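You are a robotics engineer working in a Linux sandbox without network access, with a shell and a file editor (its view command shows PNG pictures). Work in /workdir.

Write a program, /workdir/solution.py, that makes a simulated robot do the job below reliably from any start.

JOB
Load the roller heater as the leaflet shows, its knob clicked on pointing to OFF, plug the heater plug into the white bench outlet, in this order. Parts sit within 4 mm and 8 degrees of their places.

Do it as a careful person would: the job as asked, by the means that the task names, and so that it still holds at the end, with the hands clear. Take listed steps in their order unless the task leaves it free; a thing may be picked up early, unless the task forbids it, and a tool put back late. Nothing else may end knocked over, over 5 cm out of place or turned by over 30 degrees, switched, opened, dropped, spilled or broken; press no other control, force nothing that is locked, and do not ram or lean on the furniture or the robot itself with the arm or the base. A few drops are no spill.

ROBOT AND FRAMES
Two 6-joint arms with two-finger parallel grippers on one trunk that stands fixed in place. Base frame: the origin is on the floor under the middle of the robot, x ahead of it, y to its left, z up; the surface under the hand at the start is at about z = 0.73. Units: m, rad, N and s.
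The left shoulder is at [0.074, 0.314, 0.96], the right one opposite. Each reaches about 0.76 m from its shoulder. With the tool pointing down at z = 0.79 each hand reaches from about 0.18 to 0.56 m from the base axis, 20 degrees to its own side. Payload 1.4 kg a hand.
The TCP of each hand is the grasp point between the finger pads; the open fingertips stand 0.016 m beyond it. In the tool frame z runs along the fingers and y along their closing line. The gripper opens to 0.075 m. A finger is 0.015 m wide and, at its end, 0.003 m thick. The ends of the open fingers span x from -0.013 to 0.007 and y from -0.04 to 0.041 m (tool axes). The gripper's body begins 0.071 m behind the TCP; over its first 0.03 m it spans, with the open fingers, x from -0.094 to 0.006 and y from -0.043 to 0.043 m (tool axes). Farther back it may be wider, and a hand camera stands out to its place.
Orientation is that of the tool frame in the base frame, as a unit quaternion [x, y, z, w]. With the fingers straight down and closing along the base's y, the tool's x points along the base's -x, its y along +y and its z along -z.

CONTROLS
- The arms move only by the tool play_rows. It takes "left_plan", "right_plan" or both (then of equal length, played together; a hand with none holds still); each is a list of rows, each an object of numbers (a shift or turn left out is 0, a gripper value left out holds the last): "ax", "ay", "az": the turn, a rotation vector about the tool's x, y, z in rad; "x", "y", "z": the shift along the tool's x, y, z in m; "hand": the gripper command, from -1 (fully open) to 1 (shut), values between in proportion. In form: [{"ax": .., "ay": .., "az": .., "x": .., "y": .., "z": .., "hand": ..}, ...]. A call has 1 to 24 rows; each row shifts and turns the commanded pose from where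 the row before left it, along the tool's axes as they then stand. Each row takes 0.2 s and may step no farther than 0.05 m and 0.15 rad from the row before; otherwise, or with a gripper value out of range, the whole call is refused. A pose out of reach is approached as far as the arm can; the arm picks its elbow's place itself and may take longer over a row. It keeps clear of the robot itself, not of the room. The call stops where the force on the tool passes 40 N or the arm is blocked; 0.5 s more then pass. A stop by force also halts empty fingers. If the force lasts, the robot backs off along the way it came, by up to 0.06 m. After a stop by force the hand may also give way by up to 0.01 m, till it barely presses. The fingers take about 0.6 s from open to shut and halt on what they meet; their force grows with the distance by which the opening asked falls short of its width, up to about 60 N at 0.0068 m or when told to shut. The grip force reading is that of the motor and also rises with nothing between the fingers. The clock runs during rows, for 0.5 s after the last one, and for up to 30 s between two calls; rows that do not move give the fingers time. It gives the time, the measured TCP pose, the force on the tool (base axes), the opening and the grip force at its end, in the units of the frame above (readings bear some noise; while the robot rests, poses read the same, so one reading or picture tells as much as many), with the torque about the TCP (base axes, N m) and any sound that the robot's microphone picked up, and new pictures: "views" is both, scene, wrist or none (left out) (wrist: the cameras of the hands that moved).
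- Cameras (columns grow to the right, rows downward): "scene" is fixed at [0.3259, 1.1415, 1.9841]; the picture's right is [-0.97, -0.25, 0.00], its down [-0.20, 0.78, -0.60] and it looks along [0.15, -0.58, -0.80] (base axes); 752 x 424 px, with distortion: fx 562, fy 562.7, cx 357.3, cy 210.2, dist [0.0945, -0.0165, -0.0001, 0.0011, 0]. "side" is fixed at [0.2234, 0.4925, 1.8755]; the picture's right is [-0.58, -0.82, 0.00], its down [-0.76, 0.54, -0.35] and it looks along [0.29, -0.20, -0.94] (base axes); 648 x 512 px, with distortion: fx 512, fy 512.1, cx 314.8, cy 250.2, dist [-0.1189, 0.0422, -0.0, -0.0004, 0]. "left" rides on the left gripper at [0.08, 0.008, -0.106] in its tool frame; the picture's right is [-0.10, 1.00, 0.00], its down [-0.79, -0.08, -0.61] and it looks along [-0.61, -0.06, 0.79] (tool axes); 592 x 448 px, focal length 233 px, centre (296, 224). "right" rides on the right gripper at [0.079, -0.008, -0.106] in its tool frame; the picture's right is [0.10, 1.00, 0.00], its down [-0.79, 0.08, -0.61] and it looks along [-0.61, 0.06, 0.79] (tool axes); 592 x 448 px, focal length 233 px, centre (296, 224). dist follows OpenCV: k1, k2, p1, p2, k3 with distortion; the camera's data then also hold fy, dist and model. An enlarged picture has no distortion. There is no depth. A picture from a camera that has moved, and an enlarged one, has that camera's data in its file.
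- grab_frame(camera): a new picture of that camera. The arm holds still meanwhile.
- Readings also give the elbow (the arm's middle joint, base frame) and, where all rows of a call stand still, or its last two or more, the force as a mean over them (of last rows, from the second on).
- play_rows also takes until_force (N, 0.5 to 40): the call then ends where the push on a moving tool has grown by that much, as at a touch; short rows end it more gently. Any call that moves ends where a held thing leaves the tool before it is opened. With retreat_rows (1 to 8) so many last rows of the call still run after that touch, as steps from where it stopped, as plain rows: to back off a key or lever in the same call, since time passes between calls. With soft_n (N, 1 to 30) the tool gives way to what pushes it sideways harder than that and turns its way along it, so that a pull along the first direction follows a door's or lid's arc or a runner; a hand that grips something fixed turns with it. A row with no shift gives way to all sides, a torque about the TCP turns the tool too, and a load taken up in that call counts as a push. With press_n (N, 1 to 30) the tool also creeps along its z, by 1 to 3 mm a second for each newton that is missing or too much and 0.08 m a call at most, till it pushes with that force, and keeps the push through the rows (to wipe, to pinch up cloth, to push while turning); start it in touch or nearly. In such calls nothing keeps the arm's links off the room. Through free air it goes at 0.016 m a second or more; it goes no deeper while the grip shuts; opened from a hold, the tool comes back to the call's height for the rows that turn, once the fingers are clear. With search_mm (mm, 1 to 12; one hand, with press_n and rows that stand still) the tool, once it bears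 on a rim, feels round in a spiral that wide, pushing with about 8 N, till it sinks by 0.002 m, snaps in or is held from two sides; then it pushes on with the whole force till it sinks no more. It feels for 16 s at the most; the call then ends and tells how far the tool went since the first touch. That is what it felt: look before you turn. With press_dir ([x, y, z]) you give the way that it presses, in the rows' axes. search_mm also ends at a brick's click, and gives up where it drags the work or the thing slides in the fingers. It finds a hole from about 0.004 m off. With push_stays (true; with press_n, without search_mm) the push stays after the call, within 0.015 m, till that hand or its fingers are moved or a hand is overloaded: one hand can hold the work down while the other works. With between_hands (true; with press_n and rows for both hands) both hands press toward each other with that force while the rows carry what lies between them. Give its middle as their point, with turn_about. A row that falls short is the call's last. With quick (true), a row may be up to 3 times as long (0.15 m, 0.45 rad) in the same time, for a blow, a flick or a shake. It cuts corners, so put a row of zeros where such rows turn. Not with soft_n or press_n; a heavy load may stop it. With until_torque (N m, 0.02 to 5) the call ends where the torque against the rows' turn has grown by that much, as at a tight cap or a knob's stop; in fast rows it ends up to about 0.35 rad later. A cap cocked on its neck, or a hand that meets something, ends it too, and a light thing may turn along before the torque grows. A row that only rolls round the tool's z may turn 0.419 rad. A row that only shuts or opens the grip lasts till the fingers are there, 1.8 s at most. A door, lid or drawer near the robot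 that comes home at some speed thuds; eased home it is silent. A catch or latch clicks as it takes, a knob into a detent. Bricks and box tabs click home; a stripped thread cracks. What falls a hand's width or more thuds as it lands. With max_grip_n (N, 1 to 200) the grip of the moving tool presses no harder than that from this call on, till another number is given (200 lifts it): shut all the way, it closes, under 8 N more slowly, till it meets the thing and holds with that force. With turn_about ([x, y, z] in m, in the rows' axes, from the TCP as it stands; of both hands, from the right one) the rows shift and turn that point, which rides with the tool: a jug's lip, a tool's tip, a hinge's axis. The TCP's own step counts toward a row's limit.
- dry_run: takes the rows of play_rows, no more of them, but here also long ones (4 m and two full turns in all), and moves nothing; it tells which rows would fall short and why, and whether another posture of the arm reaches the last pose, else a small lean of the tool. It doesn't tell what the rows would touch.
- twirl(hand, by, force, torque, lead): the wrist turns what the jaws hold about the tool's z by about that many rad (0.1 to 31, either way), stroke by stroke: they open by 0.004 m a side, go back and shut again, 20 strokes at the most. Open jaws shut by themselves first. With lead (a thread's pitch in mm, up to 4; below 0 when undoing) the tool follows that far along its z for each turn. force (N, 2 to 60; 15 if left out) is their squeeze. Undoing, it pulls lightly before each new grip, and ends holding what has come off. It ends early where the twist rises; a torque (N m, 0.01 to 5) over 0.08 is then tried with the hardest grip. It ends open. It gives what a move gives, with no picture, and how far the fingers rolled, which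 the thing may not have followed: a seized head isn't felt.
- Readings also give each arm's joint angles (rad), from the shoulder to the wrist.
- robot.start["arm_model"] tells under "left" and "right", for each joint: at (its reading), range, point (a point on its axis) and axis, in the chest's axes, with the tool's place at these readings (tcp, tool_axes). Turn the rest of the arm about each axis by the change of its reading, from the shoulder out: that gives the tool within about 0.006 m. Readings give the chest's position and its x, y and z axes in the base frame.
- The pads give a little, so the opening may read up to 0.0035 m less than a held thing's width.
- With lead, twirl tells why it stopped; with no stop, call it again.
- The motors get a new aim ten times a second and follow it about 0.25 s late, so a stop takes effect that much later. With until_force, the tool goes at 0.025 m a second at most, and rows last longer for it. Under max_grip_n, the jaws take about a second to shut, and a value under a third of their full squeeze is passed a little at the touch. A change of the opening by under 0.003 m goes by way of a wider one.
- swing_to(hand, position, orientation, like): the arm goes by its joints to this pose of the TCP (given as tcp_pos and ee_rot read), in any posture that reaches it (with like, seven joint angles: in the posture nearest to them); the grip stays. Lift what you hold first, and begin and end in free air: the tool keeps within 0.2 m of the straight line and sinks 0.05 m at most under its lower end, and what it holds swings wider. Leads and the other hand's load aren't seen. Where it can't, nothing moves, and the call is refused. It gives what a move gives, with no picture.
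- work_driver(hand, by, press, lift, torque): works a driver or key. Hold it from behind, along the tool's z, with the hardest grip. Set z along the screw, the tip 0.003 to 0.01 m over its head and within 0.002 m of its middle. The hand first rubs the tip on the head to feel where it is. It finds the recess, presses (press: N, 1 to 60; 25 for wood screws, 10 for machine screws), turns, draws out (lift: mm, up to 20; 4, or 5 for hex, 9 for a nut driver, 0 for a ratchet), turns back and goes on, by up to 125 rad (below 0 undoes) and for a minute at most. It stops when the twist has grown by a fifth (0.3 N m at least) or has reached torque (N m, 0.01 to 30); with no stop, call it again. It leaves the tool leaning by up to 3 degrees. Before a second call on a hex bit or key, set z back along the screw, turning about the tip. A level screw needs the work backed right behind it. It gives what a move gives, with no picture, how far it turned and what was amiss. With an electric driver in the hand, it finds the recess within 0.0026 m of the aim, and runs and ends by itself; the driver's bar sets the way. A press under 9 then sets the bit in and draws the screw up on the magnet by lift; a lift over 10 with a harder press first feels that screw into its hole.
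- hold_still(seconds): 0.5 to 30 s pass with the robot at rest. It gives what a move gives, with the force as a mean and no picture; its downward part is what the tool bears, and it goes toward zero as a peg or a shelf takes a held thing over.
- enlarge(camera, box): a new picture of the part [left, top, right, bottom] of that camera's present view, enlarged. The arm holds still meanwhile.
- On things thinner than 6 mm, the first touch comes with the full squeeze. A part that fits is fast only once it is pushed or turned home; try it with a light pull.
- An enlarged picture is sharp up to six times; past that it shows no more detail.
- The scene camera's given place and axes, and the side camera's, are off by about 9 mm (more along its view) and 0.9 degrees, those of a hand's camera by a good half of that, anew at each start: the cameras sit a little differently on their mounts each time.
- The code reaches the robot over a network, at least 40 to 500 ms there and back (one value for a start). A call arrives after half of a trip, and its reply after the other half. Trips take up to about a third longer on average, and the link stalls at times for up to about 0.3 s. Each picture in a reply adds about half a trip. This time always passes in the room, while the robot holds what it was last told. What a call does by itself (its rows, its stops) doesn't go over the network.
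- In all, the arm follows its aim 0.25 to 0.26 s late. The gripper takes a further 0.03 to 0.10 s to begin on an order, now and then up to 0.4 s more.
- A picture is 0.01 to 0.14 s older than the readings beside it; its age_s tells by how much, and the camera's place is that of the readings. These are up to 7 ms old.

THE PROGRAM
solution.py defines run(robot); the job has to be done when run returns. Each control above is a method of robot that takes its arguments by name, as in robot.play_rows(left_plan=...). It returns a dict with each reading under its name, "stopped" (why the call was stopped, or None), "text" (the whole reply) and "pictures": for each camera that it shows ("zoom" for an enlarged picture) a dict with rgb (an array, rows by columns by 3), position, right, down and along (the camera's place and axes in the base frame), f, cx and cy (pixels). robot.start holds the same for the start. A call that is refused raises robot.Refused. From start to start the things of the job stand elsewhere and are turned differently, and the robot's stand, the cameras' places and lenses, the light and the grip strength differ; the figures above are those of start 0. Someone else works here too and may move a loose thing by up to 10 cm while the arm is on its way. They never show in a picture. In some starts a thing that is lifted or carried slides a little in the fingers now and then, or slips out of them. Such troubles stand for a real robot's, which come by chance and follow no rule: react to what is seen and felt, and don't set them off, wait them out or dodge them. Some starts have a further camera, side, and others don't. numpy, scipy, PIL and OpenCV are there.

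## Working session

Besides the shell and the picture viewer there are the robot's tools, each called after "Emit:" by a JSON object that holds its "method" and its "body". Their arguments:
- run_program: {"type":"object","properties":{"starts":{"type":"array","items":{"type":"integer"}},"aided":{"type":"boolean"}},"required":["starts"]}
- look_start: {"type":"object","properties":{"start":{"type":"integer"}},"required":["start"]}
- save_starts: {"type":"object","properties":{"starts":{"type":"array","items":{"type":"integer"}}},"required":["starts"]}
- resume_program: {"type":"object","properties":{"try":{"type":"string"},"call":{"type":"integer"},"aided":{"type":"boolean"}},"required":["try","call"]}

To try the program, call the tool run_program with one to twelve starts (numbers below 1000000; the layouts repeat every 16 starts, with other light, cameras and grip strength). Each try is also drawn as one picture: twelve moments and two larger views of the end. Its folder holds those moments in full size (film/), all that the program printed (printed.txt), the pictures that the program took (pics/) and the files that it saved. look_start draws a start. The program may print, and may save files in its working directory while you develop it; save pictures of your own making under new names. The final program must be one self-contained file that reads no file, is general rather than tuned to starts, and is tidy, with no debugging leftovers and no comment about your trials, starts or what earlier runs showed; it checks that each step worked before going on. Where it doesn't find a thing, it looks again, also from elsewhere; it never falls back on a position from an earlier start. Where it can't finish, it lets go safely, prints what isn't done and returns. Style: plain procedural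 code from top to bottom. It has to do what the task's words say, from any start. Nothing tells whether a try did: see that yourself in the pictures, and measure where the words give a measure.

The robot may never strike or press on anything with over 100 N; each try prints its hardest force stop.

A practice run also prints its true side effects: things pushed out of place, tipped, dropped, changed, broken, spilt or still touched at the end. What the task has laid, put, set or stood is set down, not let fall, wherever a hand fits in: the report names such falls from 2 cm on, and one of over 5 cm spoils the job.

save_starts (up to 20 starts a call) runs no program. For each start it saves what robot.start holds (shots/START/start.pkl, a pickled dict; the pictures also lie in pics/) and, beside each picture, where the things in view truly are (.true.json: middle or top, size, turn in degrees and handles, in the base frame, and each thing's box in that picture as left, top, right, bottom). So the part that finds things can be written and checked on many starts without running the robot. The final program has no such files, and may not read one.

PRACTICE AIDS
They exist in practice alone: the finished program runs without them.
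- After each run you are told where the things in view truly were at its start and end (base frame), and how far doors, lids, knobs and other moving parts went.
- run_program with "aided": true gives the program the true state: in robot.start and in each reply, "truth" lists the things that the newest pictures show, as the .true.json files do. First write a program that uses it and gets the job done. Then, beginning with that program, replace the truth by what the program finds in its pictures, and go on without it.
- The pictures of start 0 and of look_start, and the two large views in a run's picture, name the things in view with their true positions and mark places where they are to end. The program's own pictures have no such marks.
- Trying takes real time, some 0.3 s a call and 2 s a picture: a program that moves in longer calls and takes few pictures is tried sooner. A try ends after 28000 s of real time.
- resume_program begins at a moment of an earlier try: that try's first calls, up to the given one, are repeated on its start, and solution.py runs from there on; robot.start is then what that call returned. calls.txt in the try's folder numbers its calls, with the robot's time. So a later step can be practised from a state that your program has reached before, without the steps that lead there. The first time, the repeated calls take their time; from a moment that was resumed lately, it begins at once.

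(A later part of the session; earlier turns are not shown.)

```bash
cd /workdir && cat src/30_vision.py src/40_calib.py
```

```text
# ---------------------------------------------------------------- pictures

def project(view, points):
    """Pixel positions of points; those behind the camera land far outside the picture."""
    local = (np.asarray(points) - view["pose"][:3, 3]) @ view["pose"][:3, :3]
    pixels = local[..., :2] / np.maximum(local[..., 2:], 1e-3) * view["f"] + view["centre"]
    return np.where(local[..., 2:] > 1e-3, np.clip(pixels, -5000, 5000), -5000)


def ray(view, pixel):
    return unit(view["pose"][:3, :3] @ np.r_[(np.asarray(pixel) - view["centre"]) / view["f"], 1])


def sample(image, pixels, outside=None):
    flat = np.asarray(pixels, np.float32).reshape(-1, 2)
    grid = np.concatenate([flat, np.zeros((-len(flat) % 1024, 2), np.float32)]).reshape(-1, 1024, 2)
    border = cv2.BORDER_REPLICATE if outside is None else cv2.BORDER_CONSTANT
    values = cv2.remap(image, grid, None, cv2.INTER_LINEAR, borderMode=border, borderValue=(outside or 0,) * 3)
    return values.reshape((-1,) + image.shape[2:])[:len(flat)].reshape(np.shape(pixels)[:-1] + image.shape[2:])


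def in_sight(view, points):
    """Which points lie in the picture and not behind the hand."""
    return sample(view["mask"], project(view, points), outside=255) == 0


def mask_off(view, points):
    """Mark the picture as hidden behind the convex body with these corners."""
    cv2.fillConvexPoly(view["mask"], cv2.convexHull(project(view, points).astype(np.int32)), 255)


def mask_hand(view, tool, gap):
    for sign in (-1, 1):
        for part in (FINGER[:2], FINGER[1:]):
            mask_off(view, carried(tool, [(x, sign * (gap / 2 + y), z + 0.0015) for z, back, thick in part
                                          for x in (back, 0.0075) for y in (-0.0015, thick + 0.0015)]))
    wide = max(gap / 2 + 0.03, 0.048)
    mask_off(view, carried(tool, np.transpose(combinations((-0.094, 0.008), (-wide, wide), (-0.055, -0.1)))))


def view_from(hand, picture, read, gap):
    """A hand camera's picture with the camera's true pose, and the hand masked off."""
    tool = true_pose(hand, read)
    view = {"hand": hand, "read": read, "tool": tool, "f": picture["f"],
            "centre": np.array([picture["cx"], picture["cy"]]) - 0.5,
            "pose": tool @ camera_mount(hand, ARMS[hand]["errors"]),
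            "image": cv2.GaussianBlur(picture["rgb"].astype(np.float32), (0, 0), 0.7),
            "mask": np.pad(np.zeros(np.array(picture["rgb"].shape[:2]) - 6, np.uint8), 3, constant_values=255)}
    mask_hand(view, tool, gap)
    return view


def camera_mount(hand, errors):
    return ARMS[hand]["mount"] @ pose_at(errors[12:15], errors[15:18])


def given_pose(picture):
    axes = Rotation.from_matrix(np.transpose([picture["right"], picture["down"], picture["along"]]))
    return pose_at(picture["position"], axes.as_rotvec())


def look(robot, hand, around=None, radius=0.06):
    """A new picture of the hand's camera with the arm at rest, enlarged on a place if one is given."""
    arm = ARMS[hand]
    take_readings(robot.hold_still(seconds=0.6))
    whole, box = np.array(arm["picture size"]), None
    if around is not None:
        local = carried(inverse(tool_of(hand) @ camera_mount(hand, arm["errors"])), around)
        depth = max(local[2], 0.03)
        zoom = min(whole[1] / (2 * arm["f"] * radius / depth), 6)
        size = np.round(whole / zoom)
        corner = np.round(np.clip(local[:2] / depth * arm["f"] + (whole - size) / 2, 0, whole - size))
        box = [int(v) for v in (*corner, *(corner + size))] if zoom > 1.15 else None
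    for _ in range(3):
        reply = robot.enlarge(camera=hand, box=box) if box else robot.grab_frame(camera=hand)
        picture = reply["pictures"]["zoom" if box else hand]
        crept = np.linalg.norm(picture["position"] - (arm["raw"] @ arm["mount"])[:3, 3])
        if crept < 0.003:
            break
        note("crept", crept)  #DBG
        take_readings(robot.hold_still(seconds=0.5))
    return view_from(hand, picture, arm["read"], arm["gap"])


def recalibrated(view):
    """An earlier picture with the camera's pose by the present calibration."""
    tool = true_pose(view["hand"], view["read"])
    return dict(view, tool=tool, pose=tool @ camera_mount(view["hand"], ARMS[view["hand"]]["errors"]))


def level_grid(low, high, z, cell):
    """Points of a level plane, in rows along x and columns along y."""
    xs, ys = np.arange(low[0], high[0], cell), np.arange(low[1], high[1], cell)
    return np.stack(np.broadcast_arrays(xs[:, None], ys[None, :], z), -1)


def laid_flat(view, grid):
    """The picture's colours at the points of a grid, and where the grid is in sight."""
    pixels = project(view, grid)
    return sample(view["image"], pixels), sample(view["mask"], pixels, outside=255) == 0


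def disc(radius, cell, hole=-1.0):
    """A filter that averages over a disc or a ring."""
    span = np.arange(-int(radius / cell) - 1, int(radius / cell) + 2) * cell
    distance = np.hypot(span[:, None], span[None, :])
    weights = np.clip((radius - distance) / cell + 0.5, 0, 1) * np.clip((distance - hole) / cell + 0.5, 0, 1)
    return (weights / weights.sum()).astype(np.float32)


def averaged(image, kernel):
    return cv2.filter2D(image.astype(np.float32), -1, kernel, borderType=cv2.BORDER_CONSTANT)


def peaks(score, least, apart):
    """Cells of the highest scores, at least so many cells apart, best first."""
    score = np.array(score, np.float32)
    found = []
    while score.max() > least and len(found) < 30:
        cell = np.unravel_index(score.argmax(), score.shape)
        found.append(cell)
        cv2.circle(score, (int(cell[1]), int(cell[0])), int(apart), -1e9, -1)
    return found


# ---------------------------------------------------------------- fitting a model's edges to pictures
# A model is a function of the eye's place that gives the edges seen from there, one row for each sample:
# point, direction along the edge, outward direction, and +1 if it is brighter outside, -1 if darker, else 0.

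def edges(points, along, outward, contrast=0):
    points = np.atleast_2d(points)
    return np.hstack([points, np.broadcast_to(along, points.shape), np.broadcast_to(outward, points.shape),
                      np.full((len(points), 1), contrast)])


def line(start, end, outward, count, contrast=0):
    start, end = np.array(start, float), np.array(end, float)
    points = start + (end - start) * ((np.arange(count) + 0.5) / count)[:, None]
    return edges(points, unit(end - start), np.array(outward, float), contrast)


def ring(centre, radius, count, contrast=0):
    angles = (np.arange(count) + 0.5) * 2 * np.pi / count
    outward = np.stack([np.cos(angles), np.sin(angles), 0 * angles], 1)
    return edges(centre + radius * outward, outward[:, [1, 0, 2]] * [-1, 1, 0], outward, contrast)


def rectangle(x0, x1, y0, y1, z, corner, counts, contrast=0):
    return np.vstack([line([x, y0 + corner, z], [x, y1 - corner, z], [sign, 0, 0], counts[0], contrast)
                      for x, sign in ((x0, -1), (x1, 1))] +
                     [line([x0 + corner, y, z], [x1 - corner, y, z], [0, sign, 0], counts[1], contrast)
                      for y, sign in ((y0, -1), (y1, 1))])


def flanks(x, y, radius, z0, z1, eye, count, contrast=0):
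    """The two outlines of an upright cylinder."""
    toward = np.arctan2(eye[1] - y, eye[0] - x)
    spread = np.arccos(min(radius / max(np.hypot(eye[0] - x, eye[1] - y), 1e-6), 1))
    sides = [np.array([np.cos(angle), np.sin(angle), 0]) for angle in (toward - spread, toward + spread)]
    return np.vstack([line(radius * side + [x, y, z0], radius * side + [x, y, z1], side, count, contrast)
                      for side in sides])


def box_outline(centre, half, rounding, eye, count, contrast=0):
    """The outline of a box with rounded edges."""
    inner, rows = np.array(half) - rounding, [np.zeros((0, 10))]
    for along, a, b in ((0, 1, 2), (1, 2, 0), (2, 0, 1)):
        for signs in ((-1, -1), (-1, 1), (1, -1), (1, 1)):
            middle = np.array(centre, float)
            middle[[a, b]] += inner[[a, b]] * signs
            sight = eye - middle
            spread = np.arccos(min(rounding / max(np.hypot(sight[a], sight[b]), 1e-6), 1))
            for angle in np.arctan2(sight[b], sight[a]) + np.array([-spread, spread]):
                if np.cos(angle) * signs[0] > 0 and np.sin(angle) * signs[1] > 0:
                    outward, end = np.cos(angle) * AXES[a] + np.sin(angle) * AXES[b], inner[along] * AXES[along]
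                    start = middle + rounding * outward
                    rows.append(line(start - end, start + end, outward, count[along], contrast))
    return np.vstack(rows)


def facing(rows, eye):
    return ((eye - rows[:, :3]) * rows[:, 6:9]).sum(1) > 0


def behind_posts(points, eye, posts):
    """Which points are hidden by upright cylinders (x, y, radius, foot, top) that they are no part of."""
    if len(posts) == 0:
        return np.zeros(len(points), bool)
    x, y, radius, foot, top = np.asarray(posts, float).T
    dx, dy, dz = (eye - points).T[:, :, None]
    px, py, pz = points[:, 0, None] - x, points[:, 1, None] - y, points[:, 2, None]
    a, b, squared = dx * dx + dy * dy + 1e-12, px * dx + py * dy, px * px + py * py
    root = np.sqrt(np.maximum(b * b - a * (squared - (radius + 0.0005) ** 2), 0))
    dz = np.where(np.abs(dz) < 1e-6, 1e-6, dz)
    at_foot, at_top = (foot - pz) / dz, (top + 0.0005 - pz) / dz
    enters = np.maximum(np.maximum((-b - root) / a, np.minimum(at_foot, at_top)), 0)
    leaves = np.minimum(np.minimum((-b + root) / a, np.maximum(at_foot, at_top)), 1)
    own = (squared < (radius + 0.0015) ** 2) & (pz > foot - 0.001) & (pz < top + 0.001)
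    own &= (squared > (radius - 0.0015) ** 2) | (pz > top - 0.001)
    return ((leaves > enters) & ~own).any(1)


def edges_in(view, model, pose, posts=()):
    """A model's visible edges: their rows, pixels and outward normals in the picture."""
    eye = view["pose"][:3, 3]
    rows = model(carried(inverse(pose), eye))
    points = carried(pose, rows[:, :3])
    seen = in_sight(view, points) & ~behind_posts(points, eye, posts)
    rows, points = rows[seen], points[seen]
    pixels = project(view, points)
    along, outward = (project(view, points + 1e-4 * rows[:, k:k + 3] @ pose[:3, :3].T) - pixels for k in (3, 6))
    normals = unit(along[:, ::-1] * [-1, 1])
    return rows, pixels, normals * np.where((outward * normals).sum(1) < 0, -1, 1)[:, None]


def nearest_edges(view, pixels, normals, contrast, reach):
    """Along each normal: how many pixels away the best edge within reach lies, and its strength."""
    steps = np.arange(-int(2 * reach) - 3, int(2 * reach) + 4) / 2
    across = pixels[:, None] + normals[:, None] * steps[None, :, None]
    along = normals[:, None, ::-1] * [-1, 1]
    colours = sum(sample(view["image"], across + k * along) for k in (-1.2, 0, 1.2)) / 3
    slope, steps = (colours[:, 3:] - colours[:, :-3]) / 1.5, (steps[3:] + steps[:-3]) / 2
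    strength = np.where(contrast[:, None] * slope.sum(2) < 0, 0, np.linalg.norm(slope, axis=2) / 3 ** 0.5)
    peak = (strength[:, 1:-1] >= strength[:, 2:]) & (strength[:, 1:-1] > strength[:, :-2])
    nearness = np.exp(-0.5 * (steps[1:-1] / (0.7 * reach)) ** 2)
    best = (np.sqrt(np.minimum(strength[:, 1:-1], 40)) * peak * nearness).argmax(1) + 1
    row = np.arange(len(pixels))
    before, top, after = (strength[row, best + k] for k in (-1, 0, 1))
    fraction = np.clip(0.5 * (before - after) / np.minimum(before - 2 * top + after, -1e-6), -1, 1)
    return steps[best] + fraction / 2, top * peak[row, best - 1]


def fit_edges(views, model, pose, spread, reaches=(8, 5, 3, 2, 1.5), posts=(), axes=AXES, faint=2.0):
    """Move a model, by about spread at most along and about the axes, till its edges lie on those in the pictures.

    Gives the pose, the share of the visible edges that were met, and the information matrix of the pose.
    """
    weight = np.kron(np.eye(2), axes) / np.asarray(spread, float)
    start, prior = pose, weight @ weight.T
    for reach in reaches:
        matches = []
        for view in views:
            rows, pixels, normals = edges_in(view, model, pose, posts)
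            if len(rows) >= 6:
                away, strength = nearest_edges(view, pixels, normals, rows[:, 9], reach)
                matches.append((view, rows[:, :3], pixels + normals * away[:, None], normals,
                                np.clip((strength - faint) / (3 * faint), 0, 1)))
        if not matches:
            return start, 0.0, prior
        trust = np.concatenate([match[4] for match in matches])
        for sharpness in (2.5, 3.0, 3.5, 4.0):
            slopes, misses = [], []
            for view, local, targets, normals, _ in matches:
                points = carried(pose, local)
                pixels = project(view, points)
                camera = view["pose"][:3, :3]
                depth = (points - view["pose"][:3, 3]) @ camera[:, 2]
                slope = np.c_[normals * view["f"], -((pixels - view["centre"]) * normals).sum(1)] @ camera.T
                slope /= depth[:, None]
                slopes.append(np.hstack([slope, np.cross(points - pose[:3, 3], slope)]))
                misses.append(((targets - pixels) * normals).sum(1))
            slopes, misses = np.vstack(slopes), np.concatenate(misses)
            scale = max(0.5, reach / sharpness)
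            weights = trust / (1 + (misses / scale) ** 2) ** 2 / (2 * scale) ** 2
            information = slopes.T @ (slopes * weights[:, None]) + prior
            pose = nudged(pose, np.linalg.solve(information,
                                                slopes.T @ (weights * misses) - prior @ change_to(pose, start)))
    return pose, float(((np.abs(misses) < 0.8) & (trust > 0)).mean()), information


def fit_or_seek(view, model, pose, spread, search, posts, axes=AXES, enough=0.75):
    """Fit a model that should be off by search at most; if that goes badly, seek it three times as far off."""
    widest = max(search * view["f"] / np.linalg.norm(pose[:3, 3] - view["pose"][:3, 3]), 3)
    reaches = np.geomspace(widest, 1.5, 2 + int(np.log(widest / 1.5) / 0.45))
    fitted, share, _ = fit_edges([view], model, pose, spread, reaches, posts, axes)
    if share < enough:
        shift = (swung_onto_edges(view, model, pose, 2 * int(1.5 * widest), posts=posts) - pose)[:3, 3]
        second, second_share, _ = fit_edges([view], model, shifted(pose, shift), spread, reaches, posts, axes)
        if second_share > share:
            return second, second_share
    return fitted, share


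def swung_onto_edges(view, model, pose, span, rolls=(0.0,), posts=()):
    """Coarse search: swing the model about the camera, by up to span pixels, onto the picture's edges."""
    soft = cv2.GaussianBlur(view["image"], (0, 0), 1.4)
    gradient = np.dstack([cv2.Sobel(soft, cv2.CV_32F, 1, 0), cv2.Sobel(soft, cv2.CV_32F, 0, 1)]) / 24
    gradient = np.pad(gradient, ((span, span), (span, span), (0, 0)))
    steps = np.arange(0, 2 * span + 1, 2)
    eye = pose_at(view["pose"][:3, 3])
    best, best_score = pose, -1
    for roll in rolls:
        rolled = eye @ pose_at(turn=roll * unit(pose[:3, 3] - eye[:3, 3])) @ inverse(eye) @ pose
        rows, pixels, normals = edges_in(view, model, rolled, posts)
        if len(rows) < 6:
            continue
        score = np.zeros((len(steps), len(steps)))
        for (column, row), (nx, ny), contrast in zip(np.round(pixels).astype(int), normals, rows[:, 9]):
            patch = gradient[row:row + 2 * span + 1:2, column:column + 2 * span + 1:2]
            across, along = patch[..., :3] * nx + patch[..., 3:] * ny, patch[..., 3:] * nx - patch[..., :3] * ny
            strength = np.maximum((np.abs(across) - np.abs(along)).sum(2), 0)
            score += strength / (strength + 6) * (contrast * across.sum(2) >= 0) / len(rows)
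        if score.max() > best_score:
            row, column = np.unravel_index(score.argmax(), score.shape)
            middle = pixels.mean(0)
            swing = np.cross(ray(view, middle), ray(view, middle + steps[[column, row]] - span))
            best, best_score = eye @ pose_at(turn=swing) @ inverse(eye) @ rolled, score.max()
    return best


# ---------------------------------------------------------------- calibration
# An arm's errors: six joint offsets, six joint compliances, the shift and turn of its camera on the mount,
# and the height and the two tilts of the trunk, which both arms share.

USUAL_ERRORS = np.array([0, 3, 8, 12, 0, 8] + [0, 1, 1.55, 7.5, 12.5, 0] + [0] * 6 + [-3.5, 0, -16]) / 1000
ERROR_SPREAD = np.array([28, 14, 16, 45, 32, 40] + [0.1, 0.5, 0.7, 2, 2.5, 1] + [4, 4, 7.5] + [7] * 3 + [2, 5, 5]) / 1000
HEATER_SPREAD = np.array([0.05, 0.05, 0.001, 1e-5, 1e-5, 0.1])
SIGHTING_NOISE = np.diag([0.0004] * 3 + [0.001] * 3) ** 2


def fingertips_in(view, gap):
    """Pixels of the two fingertips, seen against a bright background, or None."""
    grey = view["image"].mean(2)
    tips = carried(view["tool"], [(FINGERTIP[0], sign * (gap / 2 + FINGERTIP[1]), FINGERTIP[2]) for sign in (-1, 1)])
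    span = int(0.13 * view["f"])
    found = []
    for column, row in project(view, tips).astype(int):
        patch = grey[max(row - span, 0):row + span, max(column - span, 0):column + span]
        dark, bright = np.percentile(patch, (5, 60))
        _, labels, stats, _ = cv2.connectedComponentsWithStats((patch < (dark + bright) / 2).astype(np.uint8))
        if bright < dark + 25 or not labels[-1].any():
            return None
        finger = np.bincount(labels[-1][labels[-1] > 0]).argmax()
        top = stats[finger, cv2.CC_STAT_TOP]
        if top < 3 or (labels[top:top + 4] == finger).sum() > 0.16 * view["f"]:
            return None
        middle = np.nonzero(labels[top:top + 4] == finger)[1].mean()
        above, below = patch[top - 1:top + 1, int(round(middle))]
        fraction = np.clip((above - (dark + bright) / 2) / max(above - below, 1), 0, 1)
        found.append((middle + max(column - span, 0), top - 1 + fraction + max(row - span, 0)))
    return carried(inverse(view["tool"]), tips), (np.array(found) - view["centre"]) / view["f"]


def calibration_misses(hand, errors, heater):
    """Weighted differences between what the hand's camera has seen and what these errors would show it."""
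    arm = ARMS[hand]
    mount = camera_mount(hand, errors)
    misses = [(errors - USUAL_ERRORS) / ERROR_SPREAD]
    for tips, directions in arm["fingertips"]:
        local = carried(inverse(mount), tips)
        misses.append((local[:, :2] / local[:, 2:] - directions).ravel() / 0.001)
    if arm["sightings"]:
        reads, cameras, seen, weights = (np.array(part) for part in zip(*arm["sightings"]))
        expected = cameras @ inverse(true_pose(hand, reads, errors) @ mount) @ heater
        misses.append((weights @ change_to(expected, seen)[:, :, None]).ravel())
    return np.concatenate(misses)


def adjust_calibration(rounds=3):
    """Least squares for both arms' errors and the heater's pose, over all that has been seen so far."""
    step = 1e-4
    columns = {"left": np.r_[6:24, 42:45], "right": np.r_[24:45]}
    for done in range(rounds):
        heater = WORLD["heater"]
        normal, pull = np.diag(np.arange(45) < 6).astype(float), np.zeros(45)
        pull[2] = (BENCH_Z - heater[2, 3]) / HEATER_SPREAD[2]
        for hand, arm in ARMS.items():
            errors, sighted = arm["errors"], 6 * len(arm["sightings"])
            misses = calibration_misses(hand, errors, heater)
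            slopes = np.zeros((len(misses), 45))
            for k, change in enumerate(np.diag(HEATER_SPREAD) * step):
                slopes[:, k] = (calibration_misses(hand, errors, nudged(heater, change)) - misses) / step
            for k, change in zip(columns[hand], np.diag(ERROR_SPREAD) * step):
                slopes[:, k] = (calibration_misses(hand, errors + change, heater) - misses) / step
            trust = np.ones(len(misses))
            if sighted and done:
                trust[-sighted:] = np.repeat(1 / (1 + (misses[-sighted:].reshape(-1, 6) ** 2).mean(1) / 4), 6)
            normal += slopes.T @ (slopes * trust[:, None])
            pull -= slopes.T @ (misses * trust)
        change = np.linalg.solve(normal, pull)
        WORLD["heater"] = nudged(heater, change[:6] * HEATER_SPREAD)
        for hand, arm in ARMS.items():
            arm["errors"] = arm["errors"] + change[columns[hand]] * ERROR_SPREAD


def heater_roughly(view):
    """The heater's pose by its dark plate in a white surround, or None."""
    cell = 0.004
    grid = level_grid((0.25, -0.3), (0.95, 0.9), BENCH_Z + PLATE_Z, cell)
    colours, seen = laid_flat(view, grid)
    tint = np.log(colours + 2) - np.log(bench_colour(view) + 2)
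    not_bench = tint[..., 0] - tint[..., 1] > 0.15
    white, dark = seen & not_bench & (tint[..., 1] > 0.15), seen & not_bench & (tint[..., 1] < -0.1)
    a, b = np.meshgrid(*[np.arange(-55, 56) * cell] * 2, indexing="ij")
    best, best_score = None, 0.8
    for yaw in np.arange(-45, 46, 3) * DEGREE:
        x, y = a * np.cos(yaw) + b * np.sin(yaw), b * np.cos(yaw) - a * np.sin(yaw)
        plate = (np.abs(x) < PLATE_X) & (np.abs(y) < PLATE_Y)
        rim = (np.abs(x) < BODY_X) & (y > BODY_Y[0]) & (y < BODY_Y[1]) & ~plate
        score = averaged(dark - 0.5 * white, plate / plate.sum()) + averaged(white - 1.0 * dark, rim / rim.sum())
        if score.max() > best_score:
            place = grid[np.unravel_index(score.argmax(), score.shape)]
            best, best_score = pose_at(place - PLATE_Z * UP, yaw * UP), score.max()
    return best


def sight_heater(view, coarse=False, posts=()):
    """Fit the heater in a picture and keep the result for the calibration. Gives its pose as seen, or None."""
    pose = WORLD["heater"]
    if coarse:
        pose = swung_onto_edges(view, heater_edges, pose, 2 * int(0.07 * view["f"]), np.arange(-8, 9, 4) * DEGREE)
    spread = [0.02] * 3 + [0.06] * 3 if coarse else [0.004] * 3 + [0.015] * 3
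    reaches = (10, 8, 5, 3, 2, 1.5) if coarse else (5, 3, 2, 1.5)
    pose, share, information = fit_edges([view], heater_edges, pose, spread, reaches, posts)
    note("sight", view["hand"], coarse, share, change_to(pose, WORLD["heater"]) * 1e3)  #DBG
    if share < 0.6:
        return None
    weight = np.linalg.cholesky(inverse(inverse(information) + SIGHTING_NOISE)).T
    ARMS[view["hand"]]["sightings"].append((view["read"], view["pose"], pose, weight))
    return pose


def bench_colour(view):
    """The colour of the green bench in this camera, kept from the last picture that showed enough of it."""
    colours, seen = laid_flat(view, level_grid((0.3, -0.3), (0.8, 0.8), BENCH_Z, 0.008))
    green = colours[seen & (colours[..., 1] > 1.12 * colours[..., 0]) & (colours[..., 1] > 0.8 * colours[..., 2])]
    if len(green) > 150:
        ARMS[view["hand"]]["bench colour"] = np.median(green, 0)
    return ARMS[view["hand"]]["bench colour"]
```

```bash
cd /workdir && python summ.py 020 f all | cut -c1-170 | head -150
```

```text
== runs/020_start1 ['1076.6', '#583', 'c120'] {'hover': (21, 0.61), 'load': (27, 0.59), 'heater': (38, 0.63), 'sits': (16, 0.6), 'over': (2, 0.75), 'outlet': (1, 0.79), '
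   152.0 #85 : search ['large'] left (0.38, 0.08) 25
   176.4 #89 : search ['large'] left (0.79, 0.08) 25
   181.8 #92 : search ['large'] left (0.8, 0.33) 25
   186.6 #95 : search ['large'] left (0.34, 0.33) 25
   192.3 #98 : search ['large'] left (0.46, 0.45) 25
   196.4 #101 : search ['large'] left (0.46, 0.66) 25
   200.8 #104 : search ['large'] left (0.68, 0.7) 25
   205.2 #107 : search ['large'] right (0.42, -0.22) 25
   512.1 #275 medium: load 0.5909 [-0.16 0.04 -0.06 5.55 9.53 -4.41] 28.5
   520.1 #280 medium: lower 0.0335 [ 5.36 2.28 48.33 12.09 -27.53 2.35] [0.3 0.3 1.8]
   524.0 #284 medium: load 0.5909 [ 0.16 -0.04 -0.22 2.05 -0.11 -1.61] 28.5
   724.9 #399 knob: feel [ 0.4 0.08 9.02 0.69 1.55 -0.53] [0.3 0.6 4.2]
   727.7 #400 knob: feel [ 0.84 -0.03 8.92 -0.07 -2.61 -1.03] [-3.4 1.1 3.9]
   730.6 #401 knob: feel [ 1.68 -0.25 9.21 -0.51 -1.94 6.14] [ 0.4 -0.2 3.7]
   733.4 #402 knob: feel [ 2.18 -0.06 9.21 1.14 -2.98 6.44] [ 1. -0.3 3.8]
   736.3 #403 knob: feel [ 2.66 -0.86 9.6 2.8 -4.01 6.73] [3.8 0.1 4.5]
   748.4 #412 knob: feel [ 0.47 0.85 9.23 -0.36 1.17 0.44] [1.6 0. 3.1]
   751.2 #413 knob: feel [ 0.73 0.25 10.01 -0.99 -3.45 0.01] [3.5 0.2 2.5]
   754.0 #414 knob: feel [ 1.2 0.2 9.61 -0.98 -3.44 -0.74] [1. 0.3 3.5]
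   756.9 #415 knob: feel [ 1.64 0.63 9.51 2.47 -5.25 1.63] [ 1.2 -0.7 4. ]
   759.7 #416 knob: feel [ 1.94 0.52 9.51 3.24 -3.42 3.14] [ 1.6 -0.8 3.5]
   771.6 #425 knob: feel [ 0.61 1.02 9.12 0.63 -3.85 0.64] [ 1.1 -1. 4.7]
   774.5 #426 knob: feel [ 0.9 0.83 9.22 -0.56 -5.03 3.34] [-0.1 0.2 2.8]
   777.3 #427 knob: feel [ 1.54 0.72 9.22 -0.85 -4.83 5.88] [ 2.5 -0.5 3.5]
   780.1 #428 knob: feel [ 1.91 0.36 9.22 -2.62 -3.31 7.56] [0.2 0.2 3.9]
   783.0 #429 knob: feel [ 1.89 0.22 9.12 -3.68 -4.95 7.61] [ 0.4 -0.8 4. ]
   795.0 #438 knob: feel [ 0.76 0.68 9.1 -0.42 -5.09 1.59] [-0.2 -0.8 4.3]
   797.9 #439 knob: feel [ 1.18 0.78 9.29 0.05 -7.31 5.22] [0.1 0.3 2.9]
   800.7 #440 knob: feel [ 1.83 0.55 9.4 -0.54 -4.59 3.65] [1.8 0.6 4.3]
   803.6 #441 knob: feel [ 2.23 0.43 9.4 -2.6 -2.89 5.59] [2.1 0.1 4.5]
   806.4 #442 knob: feel [ 2.41 0.7 9.3 -0.67 -4.1 7.8 ] [2.2 1.3 3.1]
   848.5 #466 knob: feel [-0.54 -0.39 8.76 1.04 -6.24 -3.17] [-3.6 0.6 4.7]
   851.3 #467 knob: feel [-0.07 -0.39 8.96 1.14 -8.51 -3.34] [ 0.5 -0.1 3.4]
   854.1 #468 knob: feel [ 0.83 0.12 9.16 0.69 -6.24 -1.78] [ 2.5 -0.9 -0.2]
   857.0 #469 knob: feel [ 1.6 0.04 1.51 0.68 -6.28 -0.2 ] [ 0.6 -0.3 0.4]
   859.5 #470 knob: pushed 18 [ 1.51 -0.14 -1.47 -1.73 -12.66 3.34] [ 0.5 0.4 -1.1]
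   896.2 #493 pot: relay -5.8942 left (array([0.4 , 0.42, 0.73]), array([-0., 0., 1.]))
   896.2 #493 cover: approach left cover [624.66 686.1 728.37] -5.4622 63.8148
   917.9 #501 cover: tool_for -inf
   967.3 #531 cover: sits 0.7727 [-2.43 0.02 -1.12 2.32 7.18 4.17]
   1051.9 #570 plug: feel [ 1.95 -0.02 17.96 -1.03 -10.19 2.35] [ 1.9 -0.9 -0.2]
   1054.7 #571 plug: feel [ 1.16 -0.98 14.01 -5.73 -4.64 -3.3 ] [ 0.2 -0.1 0.5]
   1057.5 #572 plug: pushed 18 [ 1.43 -0.86 5.19 -16.33 -1.86 -3.05] [-2.7 -0.7 -0.4]
   1061.1 #573 plug: pushed 28 [ 1.74 -4.03 -1.31 -49.92 10.22 -11.46] [ 2.1 -1.2 0.4]
   1065.5 #577 plug: plugged 0.5 0.4167 [-0.18 -0.2 0.88 -8.85 10.52 5.95]
   1069.9 #581 plug: plugged 0.6379 0.45 [ 0.18 0.15 0.87 -8.03 7.25 17.87]
== runs/020_start13 ['1049.1', '#492', 'c91'] {'hover': (17, 0.74), 'load': (22, 0.6), 'heater': (35, 0.62), 'sits': (16, 0.75), 'over': (2, 0.75), 'outlet': (1, 0.9), 'p
   774.2 #361 knob: feel [ 0.38 0.29 3.85 1.9 -0.57 -1.27] [-0.7 0.3 1.1]
   776.5 #362 knob: pushed 18 [-0.42 -0.29 0.27 -2.13 1.35 -3.98] [ 0. -0.7 3.1]
   779.3 #363 knob: pushed 28 [-0.37 -0.43 0.5 -2.48 3.67 -1.56] [0.6 0.1 0.7]
   793.0 #372 knob: feel [-0.59 -0.26 3.71 -0.09 -1.71 -5.66] [0.3 0.6 1. ]
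   795.3 #373 knob: pushed 18 [-0.19 -0.42 0.96 -0.05 0.14 -4.34] [ 1.7 -0.9 1.7]
   798.1 #374 knob: pushed 28 [-0.63 -0.87 0.9 -2.01 4.45 -5. ] [ 0.6 -0.6 2.4]
   814.0 #384 knob: feel [-1.77 -0.02 10.05 0.92 3.28 2.79] [-1. 1.2 6.7]
   817.1 #385 knob: feel [-0.19 -0.15 3.06 4.95 -2.64 3.42] [ 2. -0.6 -0.5]
   819.5 #386 knob: pushed 18 [-0.25 0.34 -0.11 6.32 -2.57 2.14] [ 0.6 -0.3 0.9]
   822.3 #387 knob: pushed 28 [ 0.51 0.91 0.67 3.46 -2.55 5.74] [ 2. -0.7 2.1]
   836.7 #396 knob: feel [-0.31 0.21 10.02 2.37 -4.02 -0.06] [-1. 0.9 6.3]
   839.8 #397 knob: feel [-0.04 -0.63 1.44 -3.95 -4.2 0.72] [ 0.5 -0.3 0.8]
   842.2 #398 knob: pushed 18 [-0.7 -0.85 0.06 -5.92 -2.32 0.61] [ 2.2 -1.3 0.7]
   845.1 #399 knob: pushed 28 [-0.33 -0.64 -0.21 -6.71 -0.02 4.38] [-1.6 0.3 0.2]
   966.5 #456 plug: no way left [0.54 0.11 0.98]
   1028.1 #483 plug: feel [ 0.65 -0.86 15.24 0.05 -3.07 -2.07] [-0.1 -0.7 1.3]
   1031.1 #484 plug: pushed 18 [ 0.65 -1.59 2.97 -4.93 -3.17 -3.33] [-0.2 -0.7 1.3]
   1034.4 #485 plug: pushed 28 [ 1.35 -2.61 -1.73 -8.16 -2.59 -8.55] [-4. 0.9 3.2]
   1039.8 #489 plug: plugged 0.5806 0.6333 [ 0.38 0.02 0.1 4.43 19.16 -5.27]
== runs/020_start14 ['546.2', '#267', 'c66'] {'hover': (8, 0.94), 'load': (14, 0.17), 'heater': (14, 0.69), 'sits': (7, 0.81)} relays 2 feel 0
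   160.9 #85 : search ['cover'] left (0.38, 0.08) 25
   187.5 #89 : search ['cover'] left (0.79, 0.08) 25
   193.4 #92 : search ['cover'] left (0.8, 0.33) 25
   198.4 #95 : search ['cover'] left (0.34, 0.33) 25
   205.2 #98 : search ['cover'] left (0.46, 0.45) 25
   209.9 #101 : relay -5.5299 left (array([0.4 , 0.3 , 0.73]), array([-0., -0., 1.]))
   209.9 #101 medium: approach left medium [779.76 134.16 730.41] -5.5299 67.9719
   209.9 #101 medium: no way left [0.77 0.14 0.83]
   474.6 #235 medium: relay -5.5647 left (array([0.42, 0.3 , 0.73]), array([-0., -0., 1.]))
   474.6 #235 medium: approach left medium [779.76 134.16 730.41] -5.7209 67.9719
   508.1 #248 medium: load 0.1714 [-12.65 1.59 -4.74 1. -15.85 -1.7 ] 30.0
   513.9 #251 medium: load 0.3636 [ 3.57 -11.2 1.11 -3.19 27.09 5.9 ] 29.9
   519.2 #254 medium: load 0.4091 [ 4.55 -4.64 0.42 1.59 15.38 -2.88] 29.9
   524.9 #257 medium: load 0.2667 [ 3.75 -8.74 0.53 1.59 3.76 -2.81] 29.8
   529.6 #260 medium: load 0.4773 [ 3.82 -11.08 1.22 -3.38 20.7 6.14] 29.8
   535.0 #263 medium: load 0.3902 [ 0.45 -1.22 -0.28 -3.99 15.53 7.21] 29.8
   540.8 #266 medium: load 0.2727 [ 3.2 -11.29 1.46 0.18 25.04 -0.36] 29.7
== runs/020_start6 ['1293.2', '#745', 'c110'] {'hover': (22, 0.62), 'load': (42, 0.52), 'heater': (42, 0.65), 'sits': (16, 0.63), 'over': (2, 0.64), 'outlet': (10, 0.68)}
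   336.8 #191 medium: load 0.5682 [-0.57 -0. -0.36 4.2 2.66 -2.86] 28.3
   379.9 #217 medium: lower -0.001 [ 3.44 0.13 7.08 -6.19 -16.14 -5.48] [-0.3 0.2 1.6]
   645.2 #368 knob: feel [-0.09 -0.4 4.47 3.53 -4.73 0.76] [1. 0. 0.1]
   647.9 #369 knob: pushed 18 [ 0.11 -0.16 -0.32 5.1 -4.6 2.47] [ 1.1 -0.1 3. ]
   651.6 #370 knob: pushed 28 [ 0.07 0.3 -0.13 6.52 -6.87 4.18] [2.1 0. 1.3]
   662.0 #379 knob: feel [ 0.46 0.04 7.36 -2.46 -1.68 2.64] [-0.4 -0.1 0.7]
   664.8 #380 knob: feel [ 0.7 0.27 0.32 -3.45 4.08 4.85] [-0.6 0.2 1.7]
   667.4 #381 knob: pushed 18 [ 0.71 -0.06 0.92 -5.37 3.91 5.08] [ 4.2 -1.4 -0.2]
   671.0 #382 knob: pushed 28 [ 0.09 0.72 0.63 -1.67 6.25 7.85] [ 0.9 -0.5 0.6]
   681.7 #391 knob: feel [ 0.39 0.3 2.55 1.15 -1.07 2.4 ] [1.1 0.7 0.8]
   684.4 #392 knob: pushed 18 [ 0.32 0.16 -0.34 -1.58 -3.7 6.61] [ 0.7 -0.5 2.4]
   688.0 #393 knob: pushed 28 [ 0.11 -0.02 0.88 -0.27 2.74 8.02] [ 0.7 -0.8 -0.2]
   700.1 #403 knob: feel [ 0.08 0.12 4.22 -0.01 -2.87 0.16] [-0.2 0.1 0.2]
   702.7 #404 knob: pushed 18 [ 0.11 0.14 -0.36 -0.33 -2.89 3.19] [ 0.5 -0.5 1.7]
   706.3 #405 knob: pushed 28 [ 0.08 0.14 -0.46 -0.64 -2.89 6.04] [ 0.8 -1.3 2.3]
   746.1 #429 knob: feel [ 1.76 -1.02 9.96 -4.35 -6.56 1.09] [ 0.3 -0.2 3. ]
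   748.9 #430 knob: feel [ 2.3 -0.77 10.04 -2.49 -8.29 4.53] [0.5 0.3 2.8]
   751.7 #431 knob: feel [ 3.06 -1.42 10.64 -6.42 -8.68 2.65] [ 2.9 -0.8 3.3]
   754.5 #432 knob: feel [ 3.36 -1.42 10.46 -8.6 -6.93 2.38] [ 1.9 -2. 3.3]
   757.3 #433 knob: feel [ 3.45 -1.61 10.26 -10.93 -9.43 6.1 ] [ 1.4 -1.5 3.1]
   765.8 #440 knob: feel [ 0.48 -0.25 4.33 -4.72 -2.95 -0.99] [-0.3 -0.2 0.3]
   768.4 #441 knob: pushed 18 [ 0.52 1.07 0.72 3.34 -2.17 -2.01] [-0.6 0.1 2.5]
   772.2 #442 knob: pushed 28 [ 0.19 0.66 -0.39 5.26 -3.87 1.05] [ 1.4 -0.3 2.7]
   784.4 #452 knob: feel [ 0.4 -0.22 4.47 -2.97 -0.99 3.02] [-0.3 -0.1 1. ]
   787.0 #453 knob: pushed 18 [ 0.13 0.34 -0.31 -0.39 -0.77 1. ] [ 0.5 -1.3 0.1]
   790.6 #454 knob: pushed 28 [0.3 0.85 1.28 5.04 3.83 3.98] [0.3 0.1 0. ]
   802.9 #464 knob: feel [ 0.44 -0.13 4.5 2.07 5. 0.73] [0.5 0.8 0.8]
   805.4 #465 knob: pushed 18 [-0.41 -0.11 0.04 1.84 9.2 -2.16] [ 0.3 -0.3 1.1]
   809.0 #466 knob: pushed 28 [-0.47 -0.08 -0.35 1.82 9.18 -2.99] [-0.4 -1.4 2.3]
   848.0 #490 knob: feel [ 0.47 -0.03 3.33 1.08 -1.34 0.93] [ 0. -0.4 0.9]
   850.7 #491 knob: pushed 18 [-0.12 -0.13 0.16 0.4 2.52 3.06] [1. 0. 0.4]
   854.3 #492 knob: pushed 28 [ 0.35 0.53 0.53 4.98 -1. 1.94] [ 0.5 -0.2 0.5]
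   864.9 #501 knob: feel [-0.83 0.46 9.62 -0.63 3.19 4.14] [-0.2 0.1 4.8]
   867.7 #502 knob: feel [ 0.25 0.05 1.53 -2.53 -0.92 5.86] [ 2.1 -0.7 -0.8]
   870.3 #503 knob: pushed 18 [ 0.1 -0.07 -0.36 -2.75 0.99 4.14] [-0.4 0.4 0.3]
   874.1 #504 knob: pushed 28 [ 0.35 0.17 1.53 -2.86 -1.36 4.98] [ 2.8 -2.4 0. ]
   886.3 #514 knob: feel [ 0.14 -0.09 3.7 2.38 1.62 -0.26] [ 0.1 -0.5 1.1]
   889.0 #515 knob: pushed 18 [ 0.3 -0.3 0.6 0.32 -0.53 2.07] [ 2.3 -1.2 1.9]
   892.6 #516 knob: pushed 28 [-0.07 -0.6 -0.79 -3.42 -2.87 -0.04] [ 2.1 -1.1 -3.4]
   1067.6 #612 plug: feel [ 1.27 -0.51 17.36 -2.6 -7.04 3.73] [-0.2 -0.7 0.6]
   1070.4 #613 plug: feel [ 1.75 -0.39 14.49 -1.44 -3.67 -1. ] [ 1.7 -0.6 -0.5]
   1072.9 #614 plug: pushed 18 [ 1.36 -1.1 5.94 -10.74 -2.65 -5.35] [ 1.7 -1.8 -0.9]
   1076.0 #615 plug: pushed 28 [ 2.58 -4.71 2.54 -28.21 8.81 -8.88] [ 3.1 -3.3 -0.4]
   1077.4 #616 plug: astray left [ 0.96 -1.3 -25.57 2.55 -3.7 0.05] [-1.1 0.3 -0.3]
   1090.1 #626 plug: feel [ 2.19 0.19 17.74 -2.67 -3.36 5.6 ] [-0.1 0.2 1.3]
   1093.0 #627 plug: feel [ 2.34 -0.9 14.94 -6.89 -4.47 1.73] [ 4.2 -2.7 0.5]
   1095.5 #628 plug: pushed 18 [ 1.54 -1.89 4.81 -13.09 1.94 -4.09] [ 2.6 -3. 0.6]
   1098.4 #629 plug: pushed 28 [ 2.92 -3.53 3.05 -35.64 10.55 -9.63] [ 2.7 -2.8 0.1]
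   1110.6 #639 plug: feel [ 2.21 -0.76 15.66 -6.13 -10.17 -1.97] [-0.2 -0.7 -0.1]
   1112.8 #640 plug: pushed 18 [ 1.37 -2.42 5.73 -10.73 -2.58 -10.6 ] [ 2.9 -1.9 0. ]
   1115.6 #641 plug: pushed 28 [ 3.63 -3.55 3.02 -33.14 11.37 -22.41] [ 2.7 -2. 0.1]
   1129.8 #652 plug: feel [ 1.94 -0.14 16.88 -8.95 -12.13 -3.48] [-1.7 1.2 1.6]
   1132.6 #653 plug: feel [ 1.67 -0.56 13.52 -8.25 -5.67 -5.14] [ 1.4 -0.3 1.6]
   1134.7 #654 plug: pushed 18 [ 1.34 -1.99 7.95 -15.41 2.32 -6.58] [ 2.9 -2.5 -0.5]
   1137.5 #655 plug: pushed 28 [ 2.39 -4.07 4.26 -35.05 10.91 -6.14] [-5.3 2.5 1.4]
   1152.1 #666 plug: feel [ 2.59 -1.09 17.41 -6.41 -6.02 -2.75] [-0.6 0.8 1.4]
   1154.9 #667 plug: feel [ 2.31 -0.79 14.24 -5.39 -3.49 -1.59] [ 0.1 -0.7 0.1]
   1157.0 #668 plug: pushed 18 [ 1.13 -2.72 5.71 -12.64 4.07 -12.18] [-0.3 -0.3 -1. ]
   1159.6 #669 plug: pushed 28 [ 2.25 -4.07 3.16 -25.66 2.93 -6.59] [-3.7 2.2 1.4]
   1170.5 #678 plug: feel [ 2.72 -0.69 17.62 -6.23 -14. 1.35] [ 0.1 -0.3 -0.1]
   1173.3 #679 plug: feel [ 3.24 -1.66 16.41 -11.56 -15.82 -4.48] [ 1.4 -1.4 0.8]
   1176.1 #680 plug: feel [ 3.44 -2.13 14.42 -11.62 -13.91 -7.34] [ 1.8 -1.5 0.1]
   1178.3 #681 plug: pushed 18 [ 3.36 -2.66 6.88 -20.92 -11.09 -10.96] [ 3.1 -2.1 0.7]
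   1180.8 #682 plug: pushed 28 [ 4.64 -5.28 4.51 -52.53 -2.69 -23.25] [ 0.9 -0.1 0.3]
```

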